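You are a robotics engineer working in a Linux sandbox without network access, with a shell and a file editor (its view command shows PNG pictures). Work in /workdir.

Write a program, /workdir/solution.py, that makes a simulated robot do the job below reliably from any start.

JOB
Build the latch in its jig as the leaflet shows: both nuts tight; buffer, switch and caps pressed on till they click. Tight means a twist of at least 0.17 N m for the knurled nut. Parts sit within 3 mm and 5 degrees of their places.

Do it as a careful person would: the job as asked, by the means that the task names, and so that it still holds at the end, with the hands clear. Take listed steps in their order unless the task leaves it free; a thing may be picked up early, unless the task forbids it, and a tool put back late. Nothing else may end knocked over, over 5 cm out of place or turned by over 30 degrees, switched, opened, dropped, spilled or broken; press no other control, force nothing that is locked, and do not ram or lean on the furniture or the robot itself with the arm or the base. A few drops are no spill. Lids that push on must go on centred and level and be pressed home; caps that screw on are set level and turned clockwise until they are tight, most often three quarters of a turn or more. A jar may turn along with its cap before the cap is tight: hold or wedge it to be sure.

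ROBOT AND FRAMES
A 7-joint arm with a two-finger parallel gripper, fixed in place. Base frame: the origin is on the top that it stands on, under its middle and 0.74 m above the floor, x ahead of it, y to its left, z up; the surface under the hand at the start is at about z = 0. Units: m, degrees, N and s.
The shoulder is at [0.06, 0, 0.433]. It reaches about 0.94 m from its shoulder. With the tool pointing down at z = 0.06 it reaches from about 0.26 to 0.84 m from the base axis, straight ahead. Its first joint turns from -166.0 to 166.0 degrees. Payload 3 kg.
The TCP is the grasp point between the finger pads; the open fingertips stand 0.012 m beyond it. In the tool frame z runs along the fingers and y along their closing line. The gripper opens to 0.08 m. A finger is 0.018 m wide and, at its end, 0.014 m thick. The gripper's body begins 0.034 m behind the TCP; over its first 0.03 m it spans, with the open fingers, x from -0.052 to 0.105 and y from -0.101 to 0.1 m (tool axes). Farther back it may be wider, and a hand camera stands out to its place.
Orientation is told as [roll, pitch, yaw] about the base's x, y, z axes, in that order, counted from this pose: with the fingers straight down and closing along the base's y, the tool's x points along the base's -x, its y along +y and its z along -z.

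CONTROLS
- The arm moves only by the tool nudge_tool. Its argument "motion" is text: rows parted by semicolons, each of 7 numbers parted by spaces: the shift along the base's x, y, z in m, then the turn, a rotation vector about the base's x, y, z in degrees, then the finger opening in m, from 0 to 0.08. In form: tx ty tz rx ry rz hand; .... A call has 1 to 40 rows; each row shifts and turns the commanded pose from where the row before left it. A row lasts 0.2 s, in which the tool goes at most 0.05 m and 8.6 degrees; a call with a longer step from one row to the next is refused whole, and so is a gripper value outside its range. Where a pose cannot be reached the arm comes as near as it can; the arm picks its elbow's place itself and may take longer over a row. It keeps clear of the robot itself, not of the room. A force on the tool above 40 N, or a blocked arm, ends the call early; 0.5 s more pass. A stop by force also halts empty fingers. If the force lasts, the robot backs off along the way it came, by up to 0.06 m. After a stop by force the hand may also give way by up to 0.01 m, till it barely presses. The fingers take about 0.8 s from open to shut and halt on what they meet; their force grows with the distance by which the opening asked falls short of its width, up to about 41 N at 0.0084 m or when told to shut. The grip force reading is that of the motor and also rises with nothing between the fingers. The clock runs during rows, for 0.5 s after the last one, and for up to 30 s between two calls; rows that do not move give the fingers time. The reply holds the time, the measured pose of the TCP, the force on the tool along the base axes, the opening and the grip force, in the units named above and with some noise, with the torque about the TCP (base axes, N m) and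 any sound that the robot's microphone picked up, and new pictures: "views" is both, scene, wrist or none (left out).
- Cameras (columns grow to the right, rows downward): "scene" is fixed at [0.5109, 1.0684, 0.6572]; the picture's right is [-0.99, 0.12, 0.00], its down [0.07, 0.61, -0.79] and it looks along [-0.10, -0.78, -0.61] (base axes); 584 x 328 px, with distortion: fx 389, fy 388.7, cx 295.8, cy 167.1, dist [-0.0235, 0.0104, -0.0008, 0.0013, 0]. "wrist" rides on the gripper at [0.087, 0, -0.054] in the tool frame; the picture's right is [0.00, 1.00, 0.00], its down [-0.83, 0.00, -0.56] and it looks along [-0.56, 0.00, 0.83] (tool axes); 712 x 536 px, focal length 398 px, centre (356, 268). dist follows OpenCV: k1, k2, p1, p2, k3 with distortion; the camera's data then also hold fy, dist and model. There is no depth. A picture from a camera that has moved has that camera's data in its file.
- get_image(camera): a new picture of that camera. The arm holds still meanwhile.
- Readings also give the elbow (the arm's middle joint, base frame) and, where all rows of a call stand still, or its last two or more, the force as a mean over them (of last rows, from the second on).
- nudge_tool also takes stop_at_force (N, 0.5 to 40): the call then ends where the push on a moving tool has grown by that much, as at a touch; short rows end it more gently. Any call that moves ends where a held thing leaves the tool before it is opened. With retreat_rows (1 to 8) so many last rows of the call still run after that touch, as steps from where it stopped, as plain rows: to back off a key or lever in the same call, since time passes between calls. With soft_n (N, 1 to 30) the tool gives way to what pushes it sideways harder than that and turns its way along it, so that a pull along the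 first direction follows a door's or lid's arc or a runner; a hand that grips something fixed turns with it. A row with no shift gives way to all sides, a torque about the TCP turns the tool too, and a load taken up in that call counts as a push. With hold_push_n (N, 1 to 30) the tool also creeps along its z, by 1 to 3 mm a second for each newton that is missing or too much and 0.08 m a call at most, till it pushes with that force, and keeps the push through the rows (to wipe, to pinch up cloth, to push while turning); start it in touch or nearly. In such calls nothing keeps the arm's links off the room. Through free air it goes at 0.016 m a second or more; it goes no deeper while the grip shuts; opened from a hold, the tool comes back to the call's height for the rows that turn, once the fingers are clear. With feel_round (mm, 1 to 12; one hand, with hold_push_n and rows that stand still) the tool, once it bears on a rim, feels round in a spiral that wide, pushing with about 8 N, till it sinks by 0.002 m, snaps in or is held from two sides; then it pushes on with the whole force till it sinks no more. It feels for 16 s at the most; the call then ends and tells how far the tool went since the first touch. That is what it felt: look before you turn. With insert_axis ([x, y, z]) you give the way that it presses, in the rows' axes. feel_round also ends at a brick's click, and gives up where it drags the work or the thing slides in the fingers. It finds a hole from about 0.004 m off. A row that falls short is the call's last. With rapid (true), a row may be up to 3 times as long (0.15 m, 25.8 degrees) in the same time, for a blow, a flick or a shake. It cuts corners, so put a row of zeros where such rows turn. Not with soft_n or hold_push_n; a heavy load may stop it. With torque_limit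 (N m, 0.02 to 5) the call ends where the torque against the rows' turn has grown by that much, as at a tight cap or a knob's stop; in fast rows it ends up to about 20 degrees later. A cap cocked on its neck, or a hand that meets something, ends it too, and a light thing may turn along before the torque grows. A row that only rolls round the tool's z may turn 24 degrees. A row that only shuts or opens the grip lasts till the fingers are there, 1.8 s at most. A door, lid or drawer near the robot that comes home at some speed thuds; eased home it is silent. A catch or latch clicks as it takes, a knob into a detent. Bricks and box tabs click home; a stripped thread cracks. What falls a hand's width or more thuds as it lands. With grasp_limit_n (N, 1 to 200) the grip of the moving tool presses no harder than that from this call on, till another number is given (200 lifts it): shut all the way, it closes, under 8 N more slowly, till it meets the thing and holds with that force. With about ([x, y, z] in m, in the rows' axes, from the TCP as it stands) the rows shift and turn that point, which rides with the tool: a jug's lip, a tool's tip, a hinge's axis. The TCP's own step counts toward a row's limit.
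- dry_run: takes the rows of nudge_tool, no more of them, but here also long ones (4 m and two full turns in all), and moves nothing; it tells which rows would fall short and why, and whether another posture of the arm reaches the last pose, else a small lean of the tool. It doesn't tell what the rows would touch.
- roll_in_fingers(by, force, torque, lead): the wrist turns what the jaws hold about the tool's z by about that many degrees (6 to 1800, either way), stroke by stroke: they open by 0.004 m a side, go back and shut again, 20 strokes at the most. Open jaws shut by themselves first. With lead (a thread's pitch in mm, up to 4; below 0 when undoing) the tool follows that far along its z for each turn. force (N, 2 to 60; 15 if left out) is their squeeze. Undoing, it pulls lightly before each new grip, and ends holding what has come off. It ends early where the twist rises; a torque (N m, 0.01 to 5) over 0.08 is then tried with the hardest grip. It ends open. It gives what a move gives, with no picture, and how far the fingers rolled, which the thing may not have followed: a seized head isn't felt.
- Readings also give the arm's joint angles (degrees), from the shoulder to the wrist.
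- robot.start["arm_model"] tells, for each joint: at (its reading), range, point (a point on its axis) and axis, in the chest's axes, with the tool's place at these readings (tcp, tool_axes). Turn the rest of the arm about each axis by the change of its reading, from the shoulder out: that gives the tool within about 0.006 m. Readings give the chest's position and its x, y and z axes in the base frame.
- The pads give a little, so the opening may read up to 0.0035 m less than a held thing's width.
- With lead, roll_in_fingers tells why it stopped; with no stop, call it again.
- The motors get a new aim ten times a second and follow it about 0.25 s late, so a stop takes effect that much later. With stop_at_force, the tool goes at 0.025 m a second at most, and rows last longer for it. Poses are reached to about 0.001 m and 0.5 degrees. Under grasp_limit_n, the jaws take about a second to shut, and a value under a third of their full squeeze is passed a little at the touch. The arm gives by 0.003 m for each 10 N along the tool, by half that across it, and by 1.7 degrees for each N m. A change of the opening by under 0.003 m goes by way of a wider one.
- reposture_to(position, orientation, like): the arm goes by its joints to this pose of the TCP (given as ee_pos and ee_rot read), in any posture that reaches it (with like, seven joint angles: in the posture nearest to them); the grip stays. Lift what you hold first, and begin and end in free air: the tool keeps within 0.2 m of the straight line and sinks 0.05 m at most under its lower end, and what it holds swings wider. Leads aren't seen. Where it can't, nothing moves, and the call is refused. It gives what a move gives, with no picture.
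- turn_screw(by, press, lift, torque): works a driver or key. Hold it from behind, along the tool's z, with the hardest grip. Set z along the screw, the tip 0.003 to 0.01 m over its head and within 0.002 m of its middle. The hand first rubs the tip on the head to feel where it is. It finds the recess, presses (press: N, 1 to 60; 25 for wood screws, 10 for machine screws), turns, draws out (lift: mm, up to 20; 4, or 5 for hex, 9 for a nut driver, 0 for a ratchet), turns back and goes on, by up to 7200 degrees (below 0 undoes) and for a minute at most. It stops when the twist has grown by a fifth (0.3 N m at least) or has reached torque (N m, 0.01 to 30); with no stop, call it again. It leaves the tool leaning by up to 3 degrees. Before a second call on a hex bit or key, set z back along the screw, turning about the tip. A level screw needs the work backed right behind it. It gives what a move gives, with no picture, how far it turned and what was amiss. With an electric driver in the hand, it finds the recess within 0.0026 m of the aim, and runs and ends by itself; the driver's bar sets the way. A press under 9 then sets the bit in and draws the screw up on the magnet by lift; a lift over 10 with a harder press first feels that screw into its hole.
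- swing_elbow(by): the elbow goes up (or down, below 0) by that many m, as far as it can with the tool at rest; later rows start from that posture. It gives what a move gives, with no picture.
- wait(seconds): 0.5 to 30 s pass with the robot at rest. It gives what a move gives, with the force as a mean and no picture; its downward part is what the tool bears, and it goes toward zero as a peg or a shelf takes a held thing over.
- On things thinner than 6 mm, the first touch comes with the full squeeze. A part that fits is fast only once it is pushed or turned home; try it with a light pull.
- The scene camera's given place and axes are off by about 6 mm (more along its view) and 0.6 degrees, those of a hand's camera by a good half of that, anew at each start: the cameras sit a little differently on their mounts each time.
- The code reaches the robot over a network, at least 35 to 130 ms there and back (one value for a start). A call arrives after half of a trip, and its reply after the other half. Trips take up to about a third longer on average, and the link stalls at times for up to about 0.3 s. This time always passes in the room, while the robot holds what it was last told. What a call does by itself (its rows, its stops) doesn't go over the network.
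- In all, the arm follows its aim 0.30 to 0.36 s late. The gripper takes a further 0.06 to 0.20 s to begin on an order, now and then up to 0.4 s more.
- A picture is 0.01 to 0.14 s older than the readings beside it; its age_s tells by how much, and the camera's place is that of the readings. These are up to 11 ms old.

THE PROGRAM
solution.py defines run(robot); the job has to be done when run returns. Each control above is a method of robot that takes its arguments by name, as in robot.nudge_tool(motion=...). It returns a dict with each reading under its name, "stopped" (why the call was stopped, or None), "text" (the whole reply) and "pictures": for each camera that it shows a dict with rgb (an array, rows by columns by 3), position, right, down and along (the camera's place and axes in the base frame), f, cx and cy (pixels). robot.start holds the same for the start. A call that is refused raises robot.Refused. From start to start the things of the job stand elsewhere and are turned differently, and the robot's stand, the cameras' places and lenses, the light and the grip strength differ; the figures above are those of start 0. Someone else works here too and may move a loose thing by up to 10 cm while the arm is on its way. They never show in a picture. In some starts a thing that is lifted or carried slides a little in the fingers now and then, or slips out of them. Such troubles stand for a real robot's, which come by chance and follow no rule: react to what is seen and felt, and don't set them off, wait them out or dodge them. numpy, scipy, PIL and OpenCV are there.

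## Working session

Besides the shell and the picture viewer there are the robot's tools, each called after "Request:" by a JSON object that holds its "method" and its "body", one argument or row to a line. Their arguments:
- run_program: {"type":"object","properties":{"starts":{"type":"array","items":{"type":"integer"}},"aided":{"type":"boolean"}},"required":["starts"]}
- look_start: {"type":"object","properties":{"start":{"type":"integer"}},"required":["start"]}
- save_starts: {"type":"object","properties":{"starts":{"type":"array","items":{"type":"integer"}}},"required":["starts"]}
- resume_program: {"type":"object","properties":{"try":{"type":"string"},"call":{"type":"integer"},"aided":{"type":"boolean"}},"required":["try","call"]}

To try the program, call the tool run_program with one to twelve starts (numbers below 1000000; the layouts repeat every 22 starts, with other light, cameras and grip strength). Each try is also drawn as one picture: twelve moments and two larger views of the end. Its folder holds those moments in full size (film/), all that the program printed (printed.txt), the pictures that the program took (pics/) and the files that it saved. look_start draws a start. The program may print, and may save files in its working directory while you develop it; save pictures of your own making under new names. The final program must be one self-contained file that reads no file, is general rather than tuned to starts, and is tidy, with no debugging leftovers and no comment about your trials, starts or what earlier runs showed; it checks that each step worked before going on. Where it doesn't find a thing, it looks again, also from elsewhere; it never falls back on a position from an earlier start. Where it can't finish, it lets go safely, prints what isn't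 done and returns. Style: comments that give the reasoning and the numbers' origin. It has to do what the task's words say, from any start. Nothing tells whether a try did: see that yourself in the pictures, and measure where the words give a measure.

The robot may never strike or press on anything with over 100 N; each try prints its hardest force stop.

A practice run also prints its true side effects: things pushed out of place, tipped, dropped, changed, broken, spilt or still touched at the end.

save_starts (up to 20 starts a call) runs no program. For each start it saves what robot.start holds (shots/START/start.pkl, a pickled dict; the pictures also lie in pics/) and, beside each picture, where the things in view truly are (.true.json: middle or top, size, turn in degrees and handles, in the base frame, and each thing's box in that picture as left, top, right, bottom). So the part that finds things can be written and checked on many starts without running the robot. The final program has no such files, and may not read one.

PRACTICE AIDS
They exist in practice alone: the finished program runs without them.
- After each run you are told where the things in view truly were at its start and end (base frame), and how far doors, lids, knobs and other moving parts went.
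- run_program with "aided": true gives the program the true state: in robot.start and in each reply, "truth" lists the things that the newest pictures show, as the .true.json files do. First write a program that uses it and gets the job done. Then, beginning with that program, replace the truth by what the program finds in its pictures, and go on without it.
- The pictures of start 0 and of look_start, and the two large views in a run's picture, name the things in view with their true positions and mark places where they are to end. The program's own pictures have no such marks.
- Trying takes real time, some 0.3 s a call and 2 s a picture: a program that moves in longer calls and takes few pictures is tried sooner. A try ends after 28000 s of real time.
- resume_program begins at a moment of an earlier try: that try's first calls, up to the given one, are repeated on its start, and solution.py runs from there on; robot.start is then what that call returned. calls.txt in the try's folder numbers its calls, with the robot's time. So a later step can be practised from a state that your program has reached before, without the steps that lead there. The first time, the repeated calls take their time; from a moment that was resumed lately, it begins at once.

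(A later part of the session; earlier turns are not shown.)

```bash
cd /workdir && cat src/j_handle.py
```

```text
# ---------------------------------------------------------------------------------------------
# Picking up and putting down
# ---------------------------------------------------------------------------------------------

TOUCH = 4.0         # newtons: well above the force reading's noise of about 0.5 N
# Tilts about the closing line. Beyond them the camera, or the box opposite it, would touch the bench.
TILTS = (0, -12, 12, -22, 22, -28, 30, 38, 46, 52, 58)
TOPPLED = 35.0      # a part that leans more than this cannot be taken from its own "above"


class Grasp:
    """A way to take a part: the grip, the tool's pose and the angle by which the closing line is askew."""

    def __init__(self, grip, tool, skew=0.0):
        self.grip, self.tool, self.skew = grip, tool, skew
        self.opening = WIDEST
        self.direct = False         # whether the part can go into the latch held like this

    def cramp(self, cloud):
        """Chooses the opening. Returns a cost that grows as the hand's room shrinks, infinite if there is none."""
        passed = [self.tool @ pose(z=-12), shifted(self.tool, z=LIFT / 2), shifted(self.tool, z=LIFT)]
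        for play in (8, 4):
            self.opening = self.grip.width + play + 0.4 * abs(self.skew)
            room = clearance(self.tool, self.opening, cloud)
            if (room > 0 and all(clearance(tool, self.opening, cloud) > 0 for tool in passed)
                    and (self.skew or clearance(self.tool, self.grip.width + 3, cloud) > 0)):
                return -1.5 * min(room, 2) - play / 2
        return math.inf


def tool_on(grip, angle, tilt=0.0):
    """The tool's pose, in a part's frame, with its closing line at this angle and tilted about it."""
    c, s = math.cos(math.radians(tilt)), abs(math.sin(math.radians(tilt)))
    # At a steep tilt only the pads' lower corner is left to take the part, so that goes to the grip's place.
    return (pose(*grip.place[:2], grip.tip + FINGERTIP * c + 9 * s, angle - 90)
            @ pose(grip.aside + max(FINGERTIP * s - 9 * c, 0)) @ screw(turn=(0, tilt, 0)) @ DOWN)


def grasps_from_above(thing, grip, straight):
    """(cost, grasp) for a part that is about upright."""
    # The pads turn a thin wall into line as they close, or else hold it by its ends.
    skews = (0,) if straight or grip.width > 20 else (0, -12, 12, -24, 24)
    angles = ([(a, 0) for a in range(0, 360, 10)] if grip.angle is None else
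              [(grip.angle + flip + skew, skew) for flip in (0, 180) for skew in skews])
    for (angle, skew), tilt in itertools.product(angles, (0,) if straight else TILTS):
        # Taking it a little higher up may get the camera over the robot's stand.
        for higher in (0, 2.5) if tilt > 45 else (0,):
            yield abs(tilt) / 10 + abs(skew) / 5 + higher, Grasp(grip, thing.at @ pose(z=higher) @ tool_on(grip, angle, tilt), skew)


def grasps_from_aside(thing, grip):
    """(cost, grasp) for a toppled part. With the closing line about level, tilting the hand about it
    one way to pick and the other way to put down turns the part by up to 74 degrees."""
    kind, level = thing.kind, math.degrees(math.atan2(-thing.at[2, 0], thing.at[2, 1]))
    for angle in level + np.arange(0, 360, 15) if grip.angle is None else (grip.angle, grip.angle + 180):
        across = thing.at[:3, :3] @ heading(angle)
        slope = math.degrees(math.asin(np.clip(across[2], -1, 1)))
        for tilt, share in itertools.product(TILTS if abs(slope) < 32 else (), (0.5, 0.7)):
            waist = apply(thing.at, grip.place + (0, 0, share * kind.shape.high[2]))
            tool = (pose(*waist, math.degrees(math.atan2(across[1], across[0])) - 90)
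                    @ screw(turn=(slope, 0, 0)) @ screw(turn=(0, tilt, 0)) @ DOWN)
            # The nearer the waist comes to the pads' corner, the more room the hand has, and the worse it holds.
            for x, z in itertools.product((0, -4, 4), (3, 6, 9)):
                grasp = Grasp(grip, tool @ pose(-x, 0, -z))
                if apply(grasp.tool, [(-9, 0, FINGERTIP), (9, 0, FINGERTIP)])[:, 2].min() > 1:
                    lean = lean_of(set_down(kind, inv(grasp.tool) @ thing.at, grip.width))
                    lean = min(lean, 180 - lean) if kind.reversible else lean
                    yield lean / 4 + abs(slope) / 6 + abs(x) / 4 + z / 3, grasp


def set_down(kind, in_hand, opening):
    """The pose, on the bench at the origin, in which the hand can leave a part most nearly upright."""
    tool, turns = inv(in_hand), np.arange(-180, 180, 2)
    axis = unit(tool[:3, 1] * (1, 1, 0))
    ups = Rotation.from_rotvec(-turns[:, None] * axis, degrees=True).apply((0, 0, 1))
    corners = apply(tool, corners_of(hand_boxes(opening)).reshape(-1, 3)) @ ups.T
    feet = (kind.shape.hull @ ups.T).min(0)
    free = (corners[:16].min(0) > feet + 0.5) & (corners[16:].min(0) > feet + 4)      # the pads' corners come first
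    i = np.argmin(np.abs(wrap(turns, 180 if kind.reversible else 360)) + 200 * ~free + 400 * (ups @ tool[:3, 2] > -0.5))
    at = screw((0, 0, -feet[i]), turns[i] * axis)
    return shifted(at, *-apply(at, kind.shape.middle)[:2])


def effort(a, b):
    """A measure of how far the hand has to turn between two poses, with a dislike of the wrist's stops."""
    a, b = stance_of(a), stance_of(b)
    return abs(a[3] - b[3]) / 60 + max(0.0, abs(b[3] - 45) - 120) / 15


class Handler(Scout):
    def __init__(self, robot):
        super().__init__(robot)
        self.grasp = None       # how the held part was taken
        self.doubt = None       # where a part fell, or was not found as expected
        self.misses = []        # tool poses at which the fingers met something or shut on nothing

    def deliveries(self, kind, in_hand, grip, goal, cloud, start):
        """(cost, tool pose with the part seated, height at which to let go) for each way to hold a
        part at its goal, the best first."""
        options = []
        square = 0 if kind.period else yaw_of(DOWN @ in_hand)       # counts a round part's turns from the latch's axes
        for turn in np.arange(0, 360, kind.period or 5):
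            tool = goal @ pose(yaw=turn + square) @ inv(in_hand)
            if within_reach(tool) and within_reach(shifted(tool, z=60)):
                for early in np.unique(np.linspace(0, grip.early, 5)):
                    room = clearance(shifted(tool, z=early), grip.width + 3, cloud)
                    if room > -0.5:
                        options.append((effort(start, tool) - 3 * min(room, 1.5) - 0.5 * min(room, 3) + 0.4 * early, tool, early))
                    if room > 1.5:
                        break
        return sorted(options, key=lambda option: option[0])

    def grasps(self, thing, goal, ways=(True, False)):
        """Ways to pick a thing up, the best first. Those from straight above that also suit the
        latch come before those that only serve to move it to a better spot or to stand it up."""
        kind, cloud, lean = thing.kind, self.room.cloud(close_to=thing), lean_of(thing.at)
        nearby = cloud[np.linalg.norm(cloud[:, :3] - thing.middle, axis=1) < 330]
        for direct in ways if lean < 8 else (False,):
            options = []
            for grip in kind.grips + ([] if direct else kind.spare_grips):
                onward = None
                for cost, grasp in grasps_from_above(thing, grip, direct) if lean < TOPPLED else grasps_from_aside(thing, grip):
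                    if not within_reach(grasp.tool):
                        continue
                    if direct and (kind.period or onward is None):
                        onward = self.deliveries(kind, inv(grasp.tool) @ thing.at, grip, goal, cloud, grasp.tool)
                    if onward or not direct:
                        cost += effort(self.arm.tool, grasp.tool) + (onward[0][0] if direct else 2 * (grip not in kind.grips))
                        cost += 10 * sum(np.abs((grasp.tool - miss) * (20, 20, 20, 1)).max() < 5 for miss in self.misses)
                        grasp.direct = direct
                        options.append((cost, grasp))
            options.sort(key=lambda option: option[0])
            # Room for the fingers takes long to work out, so it is done a batch at a time.
            for i in range(0, len(options), 80):
                batch = [(cost + grasp.cramp(nearby), grasp) for cost, grasp in options[i:i + 80]]
                yield from (grasp for cost, grasp in sorted(batch, key=lambda option: option[0]) if cost < math.inf)

    def examine(self, kind, place, others, goal):
        """Looks round a place for a part that is none of the `others`, and that may have fallen over."""
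        room = self.room
        views = self.look_round(np.r_[place[:2], 10 + DECK * room.over_jig(place)])
        for view in views:
            room.hide_surroundings(view)
        thing = find_stray(views, kind, place, room.latch(), others, goal) if views else None
        for view in views:
            self.note(view)
        log('examined', kind.name, place.round(), len(views), thing and (thing.middle, round(lean_of(thing.at)), round(thing.score, 2), thing.stands))
        return thing

    def places_to_search(self, kind, near, others):
        """Where it was lost, where something like it has been seen, all over the bench, and on the latch."""
        room = self.room
        if near is not None:
            yield near
        yield from [thing.middle for thing in room.loose
                    if thing.kind is kind and not any(thing.overlaps(other) for other in others)]
        for view in self.sweep(near=near):
            yield from odd_patches(self.note(view), kind, others)
        yield from apply(room.jig, [(-50, 0, DECK), (50, 0, DECK)])

    def search(self, kind, near, goal):
        """Adds a missing part to the loose things, if it can be found. One view cannot tell a fallen
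        part from a standing one, so each likely place is looked at from several sides."""
        others, tried, found = [thing for thing in self.room.loose if thing.certain], [], []
        for place in self.places_to_search(kind, near, others):
            if len(tried) < 12 and all(np.linalg.norm((place - other)[:2]) > 30 for other in tried):
                tried.append(place)
                thing = self.examine(kind, place, others, goal)
                if thing and (thing.score > LIKE or thing.sits_at(goal)):
                    self.room.add(thing, others)
                    return thing
                found += [thing] * bool(thing)
        thing = max(found, key=lambda thing: thing.score, default=None)
        if thing:
            self.room.add(thing, others)
        return thing

    def locate(self, kind, goal):
        """A loose thing of this kind. One that has fallen, or gone from its place, is searched for first."""
        room, near, self.doubt = self.room, self.doubt, None
        wanted = 1 if near is None else kind.count - sum(thing.kind is kind for thing in room.fitted)
        found = self.search(kind, near, goal) if len(self.known(kind)) < wanted else None
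        things = [found] if found else self.known(kind) or [thing for thing in room.loose if thing.kind is kind]
        if not things:
            raise Hopeless(f"no {kind.name} was found")
        return max(things, key=lambda thing: thing.score)

    def see_again(self, thing):
        """Measures a thing's place anew, unless the robot's stand hides it. If it is no longer there,
        forgets it and returns False."""
        room, kind, view = self.room, thing.kind, self.look()
        if behind_boxes(apply(thing.at, kind.shape.skin), view.eye, STAND[None]).mean() > 0.4:
            return True
        if thing.stands:
            self.note(view)
            again = [other for other in room.loose if other.kind is kind and other.overlaps(thing)]
            room.loose = [other for other in room.loose if other not in again]
            fresh = settle(view, kind, again[0].at, least_in_sight=0.2) if again else Thing(kind, thing.at, 0.0)
            # Of the turns in which it looks the same, the one nearest to the former is kept.
            turn = yaw_of(inv(thing.at) @ fresh.at)
            at, score = fresh.at @ pose(yaw=(wrap(turn, kind.period) if kind.period else 0) - turn), fresh.score
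        else:
            room.loose.remove(thing)
            fit = Fit([view], kind.shape, thing.at, (1.5, 1.5, 0.2, 1, 1, 4), reaches=(5, 3, 2, 2), screens=room.latch())
            at, score = fit.at, fit.support + 0.1
        log('  seen', kind.name, apply(at, kind.shape.middle) - thing.middle, turn_between(thing.at, at), round(score, 2))
        if score > 0.55:
            thing.at, thing.score, thing.detail = at, score, 2.0
            room.loose.append(thing)
        return score > 0.55

    def approach(self, thing, goal):
        """Brings the open fingers just before a thing, by way of a look from farther off. Returns
        the grasp, or None if the thing is no longer where it was."""
        for close in (False, True):
            for grasp in itertools.islice(self.grasps(thing, goal), 25):
                tips = apply(grasp.tool, [(x, 0, FINGERTIP) for x in (-9, 9)])[:, 2].min()
                back = max((thing.corners[:, 2].max() + 8 - tips) / -grasp.tool[2, 2], 12)
                stop = grasp.tool @ pose(z=-back if close else -65)
                if self.travel(stop, grasp.opening, then=line(stop, grasp.tool)):
                    break
            else:
                raise Trouble(f"the {thing.kind.name} cannot be reached")
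            log('approach', thing.kind.name, close, grasp.direct, stance_of(grasp.tool), grasp.grip.width, grasp.opening, self.arm.reply['joint angles'])
            before = Thing(thing.kind, thing.at)
            if not self.see_again(thing):
                return None
        grasp.tool = thing.at @ inv(before.at) @ grasp.tool
        return grasp if thing.matches(before) else None

    def check_grip(self, screens=()):
        """Measures how the part sits in the fingers now. Returns the view, or None if the part is not
        made out. A shift along the line of sight hardly shows, so a plain slide down the pads is the
        preferred explanation."""
        held, shape = self.held, self.held.kind.shape
        if self.arm.width < 0.5 * self.grasp.grip.width:
            raise Trouble(f"the {held.kind.name} slipped out of the fingers")
        view = self.look()
        step = min(1.0, math.degrees(0.5 / shape.radius))
        turns = np.arange(-round(15 / step), round(15 / step) + 1) * step
        slips = np.array(list(itertools.product(np.arange(-1.5, 1.6, 0.5), np.arange(-4, 10, 0.25), turns)))
        moves = np.tile(np.eye(4), (len(slips), 1, 1))
        moves[:, :3, :3] = Rotation.from_euler("y", slips[:, 2:], degrees=True).as_matrix()
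        moves[:, ::2, 3] = slips[:, :2]
        poses = view.tool @ moves @ held.at
        best = np.argmax(view.edge_scores(shape, view.tool @ held.at, poses, screens) - np.abs(slips) @ (0.04, 0.002, 0.005))
        fit = Fit([view], shape, poses[best], (0.015 * shape.radius, 0.5, 1, 0.7, 0.7, 2 if held.kind.period else 0),
                  frame=view.tool, reaches=(2.5, 2, 1.5), screens=screens)
        log('  grip', round(self.arm.width, 1), slips[best], 'moved', (inv(view.tool) @ fit.at @ inv(held.at))[:3, 3], turn_between(held.at, inv(view.tool) @ fit.at), round(fit.support, 2))
        if fit.support < 0.4:
            return None
        held.at = inv(view.tool) @ fit.at
        return view

    def pick(self, thing, grasp):
        """Grips a thing and lifts it, unless the fingers meet something on their way or shut on nothing."""
        arm, room, grip, start = self.arm, self.room, grasp.grip, self.arm.aim
        room.loose.remove(thing)
        if not arm.lower(grasp.tool, 3, TOUCH, back=-grasp.tool[:3, 2]):
            arm.set_fingers(0, look=True)
            if arm.width > 0.6 * grip.width:
                # While it still rests where it was, one picture tells just how the pads have taken it.
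                view, place = self.look(), apply(thing.at, grip.place + (0, 0, grip.tip))
                centred = place - view.tool[:3, 1] * apply(inv(view.tool), place)[1] * (1, 1, 0)
                starts = [pose(*centred, share * grasp.skew) @ pose(*-place) @ thing.at for share in (1, 0.5, 0)]
                slack = (2, 2, 0, 0, 0, 4 if thing.kind.period else 0) if thing.stands else (2, 2, 0.5, 2, 2, 6)
                fit = max((Fit([view], thing.kind.shape, at, slack, reaches=reaches, screens=room.latch())
                           for at in starts for reaches in ((3, 2, 2), (8, 6, 4, 3, 2, 2))), key=lambda fit: fit.support)
                self.held, self.grasp = Thing(thing.kind, inv(view.tool) @ (fit.at if fit.support > 0.4 else starts[0])), grasp
                log('shut', round(arm.width, 1), grip.width, arm.reply['grasp_force'], arm.reply['force'], 'middle', self.held.middle, 'moved', apply(fit.at, grip.place) - apply(thing.at, grip.place), turn_between(thing.at, fit.at), round(fit.support, 2))
                stopped = arm.rise(room.lift_for(thing))
                if stopped:
                    raise Trouble(f"the {thing.kind.name} was not lifted: {stopped}")
                return
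            arm.set_fingers(grasp.opening)
        log('MISSED', thing.kind.name, (arm.tool - grasp.tool)[:3, 3], arm.width)
        self.misses.append(grasp.tool)
        arm.follow(line(arm.aim, start, 10))

    def fetch(self, thing, goal):
        """Picks a thing up. Returns whether it can go to its goal the way it is held; if not, it has
        been put down in a better place, or else was not where it seemed to be."""
        self.straighten()
        grasp = self.approach(thing, goal)
        if grasp:
            self.pick(thing, grasp)
        if not self.held:
            self.doubt = thing.middle
            return False
        # The back plate seldom finds room on the full bench, but the empty jig has room for any grasp.
        if grasp.direct or thing.kind is BACK and self.deliveries(BACK, self.held.at, grasp.grip, goal, self.room.cloud(), grasp.tool):
            return True
        self.set_aside(goal)
        return False

    def free_places(self, kind, rest):
        """Poses like `rest` on the bench with room all round the part, the handiest first."""
        room, arm = self.room, self.arm
        cloud = room.cloud()
        taken = cKDTree(cloud[cloud[:, 2] < 150, :2])
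        spots = apply(room.jig, patch((-350, -250, 0), (700, 0, 0), (0, 330, 0), 20))
        reach = np.linalg.norm(spots[:, :2] - SHOULDER[:2], axis=1)
        spots, reach = (values[(reach > 320) & (reach < 700)] for values in (spots, reach))
        cost = np.linalg.norm(spots - arm.tool[:3, 3], axis=1) + 2 * np.abs(reach - 480)
        outline = apply(rest, kind.shape.skin[::math.ceil(len(kind.shape.skin) / 150)])
        now, options = yaw_of(arm.tool @ inv(rest @ inv(self.held.at))), []
        for turn in range(-180, 180, 30):
            gaps = taken.query(spots[:, None, :2] + apply(pose(yaw=now + turn), outline)[:, :2])[0].min(1)
            options += [(cost[i] - 8 * min(gaps[i], 50) + abs(turn) / 2, pose(*spots[i], now + turn) @ rest)
                        for i in np.flatnonzero((gaps > 12) & ~room.over_jig(spots))]
        return [at for _, at in sorted(options, key=lambda option: option[0])]

    def set_aside(self, goal=None):
        """Stands the held part on a free spot of the bench, as upright as the hand can; given its goal,
        so that it can be taken there from straight above."""
        arm, held, cloud, opening = self.arm, self.held, self.room.cloud(), self.grasp.opening
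        rest = set_down(held.kind, held.at, opening)
        upright = lean_of(rest) < 1
        places = self.free_places(held.kind, rest)
        for choosy, at in itertools.chain(zip(itertools.repeat(upright and goal is not None), places[:300:3]),
                                          zip(itertools.repeat(False), places[::3])):
            thing, tool = Thing(held.kind, at, detail=2.0), at @ inv(held.at)
            if (within_reach(tool) and clearance(tool, opening, cloud) > -1
                    and (not choosy or next(self.grasps(thing, goal, [True]), None))
                    and self.travel(shifted(tool, z=LIFT), then=[tool])):
                break
        else:
            raise Trouble(f"there is no room to put the {held.kind.name} down")
        sure = self.check_grip() and upright
        tool = (at if sure else tool @ held.at) @ inv(held.at)
        tool = shifted(tool, z=-apply(tool, held.corners)[:, 2].min())
        if not arm.lower(shifted(tool, z=4), 3, TOUCH):
            arm.lower(shifted(tool, z=-8), 1, TOUCH)
        log('aside', held.kind.name, 'lean', round(lean_of(rest)), stance_of(tool), (arm.tool - tool)[:3, 3], arm.reply['force'])
        self.let_go(opening, thing.corners[:, 2].max() + 15)
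        if sure:
            self.room.loose.append(thing)
        else:
            self.doubt = thing.middle

    def let_go(self, opening, rise, look=False):
        self.held = None
        self.arm.set_fingers(opening)
        self.arm.rise(4, 2)
        self.arm.rise(rise, look=look)
```

```bash
cd /workdir && cat src/k_build.py src/l_run.py dev/rec.py dev/main_mech.py dev/x_pop.py dev/mk_state.py dev/ed.py dev/util.py
```

```text
# ---------------------------------------------------------------------------------------------
# Building the latch
# ---------------------------------------------------------------------------------------------

# Twists in N m. The job asks for 0.17, and the mean of three readings is good to about 0.015. With
# a weak grip the pads slip on the knurl a little over TIGHT_ENOUGH.
TIGHT, TIGHT_ENOUGH = 0.25, 0.21
THREAD = 6.0        # a nut that is only set on its stud rests this far above its seat (by touch)


class Step:
    def __init__(self, kind, place, level, pin_top, press=False):
        self.kind, self.place, self.press = kind, place, press
        self.level = level                  # of the part's foot, over the jig's deck
        self.entry = pin_top - level        # how far above its seat it meets what it goes onto


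# The leaflet's steps. The levels add up the parts below: plate 3, flange 2, claw 9, sleeve 20, cover 3, lever 3.
STEPS = [Step(BACK, (0, 0), 0, 9),
         Step(SWITCH, np.mean(SWITCH_PINS, 0), 3, 11, press=True), Step(BUFFER, BUFFER_PIN, 3, 11, press=True),
         Step(BUSH, PIVOTS[0], 3, 34.3), Step(BUSH, PIVOTS[1], 3, 37.3),
         Step(FORK, PIVOTS[0], 5, 22.5), Step(CATCH, PIVOTS[1], 5, 22.5),
         *[Step(SPRING, p, 14, 22.5) for p in PIVOTS], *[Step(SLEEVE, p, 3, 37.3) for p in STUDS],
         Step(COVER, (0, 0), 23, 37.3), *[Step(NUT, p, 26 + THREAD, 37.3) for p in STUDS],
         Step(RELEASE, PIVOTS[1], 26, 37.3),
         Step(CAP, PIVOTS[0], 26, 34.3, press=True), Step(CAP, PIVOTS[1], 29, 37.3, press=True)]


class Builder(Handler):
    done = 0        # how many of the steps

    def goal_of(self, step):
        """Where a part is to be let go."""
        fitted = self.room.fitted
        plate = fitted[0].at if fitted else shifted(self.room.jig, z=DECK)
        goal = plate @ pose(*step.place, step.level)
        if step.kind is RELEASE:
            pawl = next(thing for thing in fitted if thing.kind is CATCH)
            goal = pose(*goal[:3, 3], yaw_of(pawl.at))
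        return goal

    def track_plate(self, view):
        """The back plate has 0.8 mm of play on its dowels and shifts as parts are pushed on."""
        if self.room.fitted:
            plate = self.room.fitted[0]
            screens = self.room.latch(but=plate) + [(self.held.kind.shape, view.tool @ self.held.at)]
            fit = Fit([view], BACK.shape, plate.at, (0.5, 0.5, 0, 0, 0, 0.5), reaches=(4, 3, 2, 2), screens=screens)
            log('  plate', (inv(self.room.jig) @ fit.at)[:2, 3], round(yaw_of(inv(self.room.jig) @ fit.at), 2), round(fit.support, 2), fit.count)
            if fit.support > 0.5 and fit.count > 60:
                move = fit.at @ inv(plate.at)
                for thing in self.room.fitted:
                    thing.at = move @ thing.at

    def height_over(self, goal):
        return (self.arm.tool @ self.held.at - goal)[2, 3]

    def seat(self, step):
        """Lowers the held part onto its pins. Returns its goal, as last measured."""
        arm, grip, goal = self.arm, self.grasp.grip, self.goal_of(step)
        clear = self.room.clear_height() - goal[2, 3]
        for _, tool, early in self.deliveries(step.kind, self.held.at, grip, goal, self.room.cloud(), arm.tool)[:8]:
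            if self.travel(shifted(tool, z=clear), then=[tool]):
                break
        else:
            raise Trouble(f"the {step.kind.name} cannot be brought to its place")
        turned, view = inv(goal) @ tool @ self.held.at, self.check_grip()
        if view is None:
            raise Trouble(f"the {step.kind.name} does not sit in the fingers as it should")
        self.track_plate(view)
        goal = self.goal_of(step)
        tool = goal @ turned @ inv(self.held.at)
        log('over', stance_of(tool), 'early', early, 'room', round(clearance(shifted(tool, z=early), grip.width, self.room.cloud()), 1), arm.reply['joint angles'])
        arm.clicked = False
        arm.lower(shifted(tool, z=step.entry + 4), 3, TOUCH)
        arm.lower(shifted(tool, z=early or -3), 1, TOUCH)
        log('seat', 'err', (arm.tool - tool)[:3, 3], turn_between(tool, arm.tool), arm.reply['force'], 'height', round(self.height_over(goal), 1))
        checkpoint(self, 'seat ' + step.kind.name)
        allowed = 4 if step.press else early + 1.5
        if self.height_over(goal) > allowed:
            self.check_grip(self.room.latch())
        if self.height_over(goal) > allowed:
            arm.follow([arm.aim] * 3, hold_push_n=15 if step.press else 8, feel_round=3, insert_axis=[0, 0, -1])
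            log('felt', 'err (tool axes)', (inv(tool) @ arm.tool)[:3, 3], 'height', round(self.height_over(goal), 1))
            if self.height_over(goal) > allowed + 2.5:
                raise Trouble(f"the {step.kind.name} did not go on")
        return goal

    def press(self, goal):
        arm = self.arm
        for force in (8, 12, 16, 22, 28):
            if arm.clicked:
                break
            arm.follow([arm.aim] * 6, hold_push_n=force)
            log('press', force, round(self.height_over(goal), 1), arm.reply['force'], arm.clicked)
        if not arm.clicked:
            raise Trouble(f"the {self.held.kind.name} did not click")
        # The arm gives by 0.3 mm a newton; it would jump forward by that much when the fingers open.
        arm.rise(max(0.3 * arm.reply["force"][2] - 0.5, 0))

    def put_in(self, step):
        """Puts the held part in its place. Returns it as it is then seen there, or None if it is not."""
        kind, latch = step.kind, self.room.latch
        goal = self.seat(step)
        if step.press:
            self.press(goal)
        at = self.arm.tool @ self.held.at
        self.let_go(self.arm.width + 4, self.room.clear_height() - goal[2, 3] + 15, look=True)
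        # The camera looks aslant, so a part that has stuck on its way down shows as one that is off its pin.
        view = self.look()
        at = Fit([view], kind.shape, pose(*at[:2, 3], goal[2, 3], yaw_of(at)), (1, 1, 0, 0, 0, 3 if kind.period else 0),
                 reaches=(4, 3, 2, 2), screens=latch()).at
        thing = Thing(kind, at, likeness([view, view], kind, at, latch()))
        log('placed', kind.name, (inv(goal) @ at)[:2, 3], round(yaw_of(inv(goal) @ at), 2), 'like', round(thing.score, 2), self.arm.reply['time'])
        if step.press or thing.score > BARELY_LIKE and thing.sits_at(goal):
            return thing
        self.doubt = thing.middle
        return None

    def fit(self, step):
        """Gets a part into its place, by way of as many handlings as it takes to stand it up and to get at it."""
        for _ in range(12):
            goal = self.goal_of(step)
            thing = self.locate(step.kind, goal)
            if thing.sits_at(goal) and not step.press:
                self.room.loose.remove(thing)
            else:
                thing = self.fetch(thing, goal) and self.put_in(step)
            if thing:
                self.room.fitted.append(thing)
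                checkpoint(self, step.kind.name)
                return
        raise Hopeless(f"the {step.kind.name} could not be put in its place")

    def free_spins(self, tool, opening):
        """The longest range through which the hand can turn at this pose."""
        place, cloud = stance_of(tool)[:3], self.room.cloud()
        tools = {spin: tool_at(np.r_[place, spin, 0, 0]) for spin in range(-90, 181, 10)}
        runs = itertools.groupby(tools, lambda spin: within_reach(tools[spin]) and clearance(tools[spin], opening, cloud) > 0)
        spins = max((list(run) for free, run in runs if free), key=len, default=[])
        if len(spins) < 6:
            raise Trouble("there is no room to turn the nut")
        return spins[0], spins[-1]

    def nut_height(self, goal, expected):
        """How far above its seat the nut between the open fingers stands."""
        view, heights = self.look(), np.arange(-2, THREAD + 3, 0.1)
        scores = view.edge_scores(NUT.shape, shifted(goal, z=expected), np.array([shifted(goal, z=z) for z in heights]))
        return heights[np.argmax(scores - 0.005 * np.abs(heights - expected))]

    def tighten(self, room):
        """Turns on in small steps with the full grip, by at most `room` degrees. Returns the greatest twist."""
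        arm, greatest = self.arm, 0.0
        arm.set_fingers(0)
        for _ in range(int(min(room, 120) / 2)):
            arm.roll(2)
            log('   twist', arm.reply['wrist_torque'], arm.reply['force'], round(stance_of(arm.tool)[3], 1), arm.reply['grasp_force'])
            if arm.twist > TIGHT_ENOUGH - 0.02:
                greatest = max(greatest, np.mean([arm.steady_twist() for _ in range(3)]))
                log('   greatest', greatest)
            if greatest > TIGHT:
                break
        return greatest

    def screw_down(self, step):
        """Runs the nut down in strokes with a light grip, whose pads slip before the thread can come
        to harm, measures its height after each, and tightens it once it has met the cover."""
        arm, grip, nut, goal = self.arm, NUT.grips[0], self.room.fitted[-1], shifted(self.goal_of(step), z=-THREAD)
        loose, light = grip.width + 4, grip.width - 4         # 4 mm short of the width is about half the full grip
        home, height = goal @ tool_on(grip, 0), (nut.at - goal)[2, 3]
        low, high = self.free_spins(home, loose)
        if not self.travel(tool_at(np.r_[stance_of(shifted(home, z=25))[:3], high, 0, 0]), loose, look=False):
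            raise Trouble("the nut cannot be reached")
        resists = False
        for _ in range(25):
            arm.lower(tool_at(np.r_[stance_of(shifted(home, z=height))[:3], stance_of(arm.aim)[3], 0, 0]), 3, TOUCH)
            arm.roll(stance_of(arm.aim)[3] - high, look=True)
            height = self.nut_height(goal, height)
            nut.at = shifted(goal, z=max(height, 0))
            log('stroke', 'height', round(height, 2), 'off', (arm.tool - home)[:3, 3], arm.reply['time'], arm.reply['joint angles'])
            checkpoint(self, 'stroke')
            arm.follow(line(arm.aim, shifted(arm.aim, z=home[2, 3] + max(height, 0) - arm.tool[2, 3]), 5))
            if resists and height < 0.8:
                if self.tighten(high - low) > TIGHT_ENOUGH:
                    self.let_go(loose, 25)
                    return
            else:
                arm.set_fingers(light)
                # The hand presses lightly until the thread has surely caught.
                arm.rise(-0.8 if height > THREAD - 1 else -0.3)
                resists = bool(arm.roll(stance_of(arm.aim)[3] - low, 22 if height > 1.6 else 8, torque_limit=0.08)) or height < 0.1
                log('  turned', resists, round(stance_of(arm.tool)[3]), arm.reply['force'], arm.reply['wrist_torque'], round(arm.width, 1), arm.reply['grasp_force'])
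            arm.set_fingers(loose)
        raise Trouble("the nut did not get tight")

    def recover(self, goal=None):
        """Gets the hand clear and empty after something has gone wrong."""
        arm, room = self.arm, self.room
        arm.set_fingers(arm.opening)        # gives them time to shut, if they have lost the part
        if self.held and arm.width < 0.5 * self.grasp.grip.width:
            self.held, self.doubt = None, arm.tool[:3, 3]
        if not self.held:
            arm.set_fingers(max(arm.opening, arm.width + 4))
        if room.jig is not None and room.over_jig(arm.tool[:3, 3]):
            arm.rise(max(0.0, room.clear_height() + 25 - arm.tool[2, 3]), 4)
        if self.held:
            self.set_aside(goal)

    def insist(self, action, step, attempts):
        for attempt in range(attempts):
            try:
                if attempt:
                    self.recover(self.goal_of(step))
                return action(step)
            except Trouble as trouble:
                log('TROUBLE', trouble, self.arm.tool[:3, 3], self.arm.width)
                checkpoint(self, 'trouble')
                if attempt == attempts - 1 or isinstance(trouble, Hopeless):
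                    raise

    def build(self):
        for step in STEPS[self.done:]:
            self.insist(self.fit, step, 8)
            if step.kind is NUT:
                self.insist(self.screw_down, step, 3)
            self.done += 1

    def withdraw(self):
        """Leaves the hand empty and well above the work."""
        arm = self.arm
        try:
            self.recover()
        except Trouble:
            # With no better place for it, a part is set down on whatever is under it.
            if self.held:
                arm.lower(shifted(arm.aim, z=-apply(arm.tool, self.held.corners)[:, 2].min()), 1, TOUCH)
                self.let_go(arm.width + 4, LIFT)
        if arm.tool[2, 3] < 150:
            self.travel(shifted(arm.aim, z=150 - arm.aim[2, 3]), look=False)
def run(robot):
    builder = Builder(robot)
    for stage in (lambda: (builder.survey(), builder.build()), builder.withdraw):
        try:
            stage()
        except Trouble as trouble:
            print(f"Stopped: {trouble}.")
    left = [step.kind.name for step in STEPS[builder.done:]]
    print(f"Not done: {', '.join(left)}." if left else "The latch is built, with both nuts tight and all four clicks heard.")


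# ---- development only ----
import pickle, time, traceback, zlib, base64, os
np.set_printoptions(precision=2, suppress=True, linewidth=170, legacy='1.25')
class TimeUp(Exception): pass
class Rec:
    CAP = 4200
    def __init__(s, robot):
        s._r = robot; s.start = robot.start; s.Refused = robot.Refused; s.n = 0; s.t0 = time.time()
        s._f = open('rec.pkl', 'wb'); s._dump(('start', {}, robot.start))
    def _dump(s, x):
        name, kw, r = x
        if isinstance(r, dict) and r.get('pictures'):
            r = dict(r); P = {}
            for c, p in r['pictures'].items():
                f = f'im{s.n:04d}{c[0]}.jpg'; cv2.imwrite(f, np.ascontiguousarray(p['rgb'][..., ::-1]), [cv2.IMWRITE_JPEG_QUALITY, 98, cv2.IMWRITE_JPEG_SAMPLING_FACTOR, cv2.IMWRITE_JPEG_SAMPLING_FACTOR_444]); P[c] = {**p, 'rgb': f}
            r['pictures'] = P
        pickle.dump((name, kw, r), s._f); s._f.flush()
    def __getattr__(s, name):
        f = getattr(s._r, name)
        def g(**kw):
            s.n += 1
            if time.time() - s.t0 > s.CAP: log('TIME UP'); raise TimeUp()
            try: r = f(**kw)
            except s.Refused as e:
                s._dump((name, kw, 'REFUSED ' + str(e))); log('refused', name, e); raise
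            s._dump((name, kw, r)); return r
        return g
_LOG = None; REC = None
def log(*a):
    global _LOG
    if _LOG is None: _LOG = open('log.txt', 'w')
    print(f'[{REC.n if REC else 0}]', *a, file=_LOG, flush=True)
def state_of(s):
    T=lambda t:(KINDS.index(t.kind),t.at,t.score,t.detail)
    g=s.grasp
    return dict(jig=s.room.jig,leaflet=s.room.leaflet,loose=[T(t) for t in s.room.loose],fitted=[T(t) for t in s.room.fitted],held=s.held and T(s.held),
        gm=s.arm.given_mount,me=s.arm.mount_error,aim=s.arm.aim,opening=s.arm.opening,bench=s.bench_colour,grasp=g and (dict(vars(g.grip)),g.tool,g.opening,g.direct),doubt=s.doubt,done=s.done)
def checkpoint(s,tag,**extra):
    with open('states.pkl','ab') as f: pickle.dump((REC.n,tag,{**state_of(s),**extra}),f)
    log('checkpoint',tag)
def restore(cls,robot,d):
    robot.start=dict(robot.start); robot.start['pictures']=robot._r.get_image(camera='wrist')['pictures'] if not (robot.start.get('pictures') or {}).get('wrist') else robot.start['pictures']
    s=cls(robot);T=lambda t:Thing(KINDS[t[0]],*t[1:])
    s.room.jig=d['jig'];s.room.add_leaflet(d['leaflet']);s.room.loose=[T(t) for t in d['loose']];s.room.fitted=[T(t) for t in d['fitted']];s.held=d['held'] and T(d['held'])
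    s.arm.given_mount=d['gm'];s.arm.mount_error=d['me'];s.arm.opening=d['opening'];s.arm.aim=d.get('aim',s.arm.aim);s.bench_colour=d['bench'];s.doubt=d.get('doubt');s.done=len(s.room.fitted)
    if d.get('grasp'):
        g=Grip(0,0,0,0,0);vars(g).update(d['grasp'][0]);s.grasp=Grasp(g,d['grasp'][1]);s.grasp.opening,s.grasp.direct=d['grasp'][2:]
    return s
STATE=None
def log_call(arm,control,heard):
    if heard: log('  ',heard)
    st=arm.reply['stopped']
    if st and 'force on the tool changed' not in st: log('   stopped:',st[:150])
def begin(robot):
    global REC
    REC = robot = Rec(robot)
    if STATE: return restore(Builder,robot,STATE)
    s=Builder(robot); s.survey(); m=s.arm.mount_error
    log('jig',s.room.jig[:3,3],yaw_of(s.room.jig),m[:3,3],turn_between(np.eye(4),m))
    log([(t.kind.name,t.middle[:2].round().tolist(),round(float(t.score),2)) for t in s.room.loose])
    checkpoint(s,'survey')
    return s
def run(robot):
    try: s=begin(robot)
    except Trouble as e: log('GAVE UP survey',e); print('gave up',e); return
    try: s.build()
    except Trouble as e: log('GAVE UP',e); print('gave up',e)
    except TimeUp: return
    except Exception: log('CRASH',traceback.format_exc()); print('CRASH'); return
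    else: log('DONE',s.arm.reply['time'])
    s.withdraw()
def run(robot):
    s=begin(robot);arm,room=s.arm,s.room
    plate=room.fitted[0].at
    def repress():
        tool=plate@pose(-2,14,18.1+12,90)@DOWN
        if not within_reach(tool): tool=tool@pose(yaw=180)
        arm.clicked=False
        s.travel(shifted(tool,z=35),0,look=False);arm.lower(shifted(tool,z=-3),1,TOUCH);print('  repress',arm.clicked);arm.rise(30)
    repress()
    for ang,tip,shut,extra in ((170,16.2,0,4),(170,16.2,14,4),(170,16.2,0,2.5),(170,19,0,4),(10,16.2,0,4),(170,16.2,0,4)):
        tool=plate@pose(30,6,tip+12,ang-90)@DOWN
        if not within_reach(tool): tool=tool@pose(yaw=180)
        s.travel(shifted(tool,z=30),23,look=False);arm.lower(tool,2,TOUCH)
        out=[]
        for i in range(5):
            arm.set_fingers(shut);a='pop' in arm.reply['text'];w=arm.width;t=arm.reply['time']
            arm.set_fingers(w+extra);b='pop' in arm.reply['text']
            out.append((round(w,1),round(arm.reply['time']-t,1),'POPshut'*a,'POP'*b))
            if a or b: break
        print(ang,tip,shut,extra,(inv(plate)@arm.tool)[:3,3],out)
        arm.rise(30)
        if a or b: repress()
import pickle,sys,base64,zlib
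run,call=sys.argv[1],int(sys.argv[2])
S=[]
with open(f'runs/{run}/states.pkl','rb') as f:
    while True:
        try: S.append(pickle.load(f))
        except EOFError: break
print([(n,t) for n,t,_ in S])
d=[s for n,t,s in S if n==call][-1]
open('dev/state.py','w').write(f'STATE=pickle.loads(zlib.decompress(base64.b64decode({base64.b64encode(zlib.compress(pickle.dumps(d)))!r})))\n')
def sub(f,a,b,n=1):
    f='/workdir/src/'+f if '/' not in f else f
    s=open(f).read(); assert s.count(a)>=1,(f,a); open(f,'w').write(s.replace(a,b) if n==0 else s.replace(a,b,n))
def between(f,a,b,new):
    f='/workdir/src/'+f if '/' not in f else f
    s=open(f).read(); i=s.index(a); j=s.index(b,i) if b else len(s); open(f,'w').write(s[:i]+new+s[j:])
exec(open('/workdir/dev/load.py').read())
def overlay(view,items,img=None,z=1,screens=(),col=(255,0,255)):
    img=view.rgb.copy() if img is None else img
    if z!=1 and img.shape[0]==view.rgb.shape[0]: img=cv2.resize(img,None,fx=z,fy=z,interpolation=cv2.INTER_CUBIC)
    for shape,at in items:
        k,o=view.edges_of(shape,at,screens)
        if len(k):
          for p in (view.project(apply(at,shape.points[k]))+0.5)*z-0.5: cv2.circle(img,(int(round(p[0])),int(round(p[1]))),0,col,-1)
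    return img
def mkview(v):
    rgb=cv2.imdecode(v[0],1);return View(dict(rgb=rgb,f=398.1,cx=356.,cy=268.),v[1].copy(),v[2],v[3])
def survey(path):
    d=pickle.load(open(path+'/survey.pkl','rb'));d['views']=[mkview(v) for v in d['views']];return d
def save(name,ims,cols=2):
    ims=list(ims);h=max(i.shape[0] for i in ims);w=max(i.shape[1] for i in ims)
    ims=[cv2.copyMakeBorder(i,0,h-i.shape[0],0,w-i.shape[1],cv2.BORDER_CONSTANT) for i in ims]
    while len(ims)%cols: ims.append(ims[0]*0)
    cv2.imwrite(name,np.vstack([np.hstack(ims[r:r+cols]) for r in range(0,len(ims),cols)])[...,::-1])
def records(path):
    out=[]
    with open(path+'/rec.pkl','rb') as f:
        while True:
            try: n,kw,r=pickle.load(f)
            except EOFError: return out
            if isinstance(r,dict) and r.get('pictures'):
                for p in r['pictures'].values(): p['rgb']=cv2.imdecode(p['rgb'],1)
            out.append((n,kw,r))
def states(run):
    S=[]
    with open(f'runs/{run}/states.pkl','rb') as f:
        while True:
            try: S.append(pickle.load(f))
            except EOFError: return S
def viewat(R,i,st):
    r=R[i][2];p=r['pictures']['wrist'];g=camera_pose(p);return View(p,g@st['me'],g@inv(st['gm']),next(x[2]['grip_width'] for x in R[i::-1] if isinstance(x[2],dict) and 'grip_width' in x[2])*1000)
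def records(path):
    out=[]
    if not path.startswith('runs'): path='runs/'+path
    with open(path+'/rec.pkl','rb') as f:
        while True:
            try: n,kw,r=pickle.load(f)
            except EOFError: return out
            if isinstance(r,dict) and r.get('pictures'):
                for p in r['pictures'].values(): p['file']=path+'/'+p['rgb'] if isinstance(p['rgb'],str) else None
            out.append((n,kw,r))
def viewat(R,i,st):
    r=R[i][2];p=dict(r['pictures']['wrist']);p['rgb']=cv2.imread(p['file'])[...,::-1] if p['file'] else cv2.imdecode(p['rgb'],1)
    g=camera_pose(p);v=View(p,g@st['me'],g@inv(st['gm']),next(x[2]['grip_width'] for x in R[i::-1] if isinstance(x[2],dict) and 'grip_width' in x[2])*1000)
    v.sort_colours(st['bench']);return v
def things(L): return [Thing(KINDS[t[0]],*t[1:]) for t in L]
def room_of(st):
    r=Room();r.jig=st['jig'];r.add_leaflet(st['leaflet']);r.loose=things(st['loose']);r.fitted=things(st['fitted']);return r
class FakeArm:
    def __init__(s,st): s.tool=s.aim=st['aim'];s.given_mount=st['gm']
def builder_of(st):
    b=Builder.__new__(Builder);b.misses=[];b.room=room_of(st);b.arm=FakeArm(st);b.held=st['held'] and things([st['held']])[0];return b
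```

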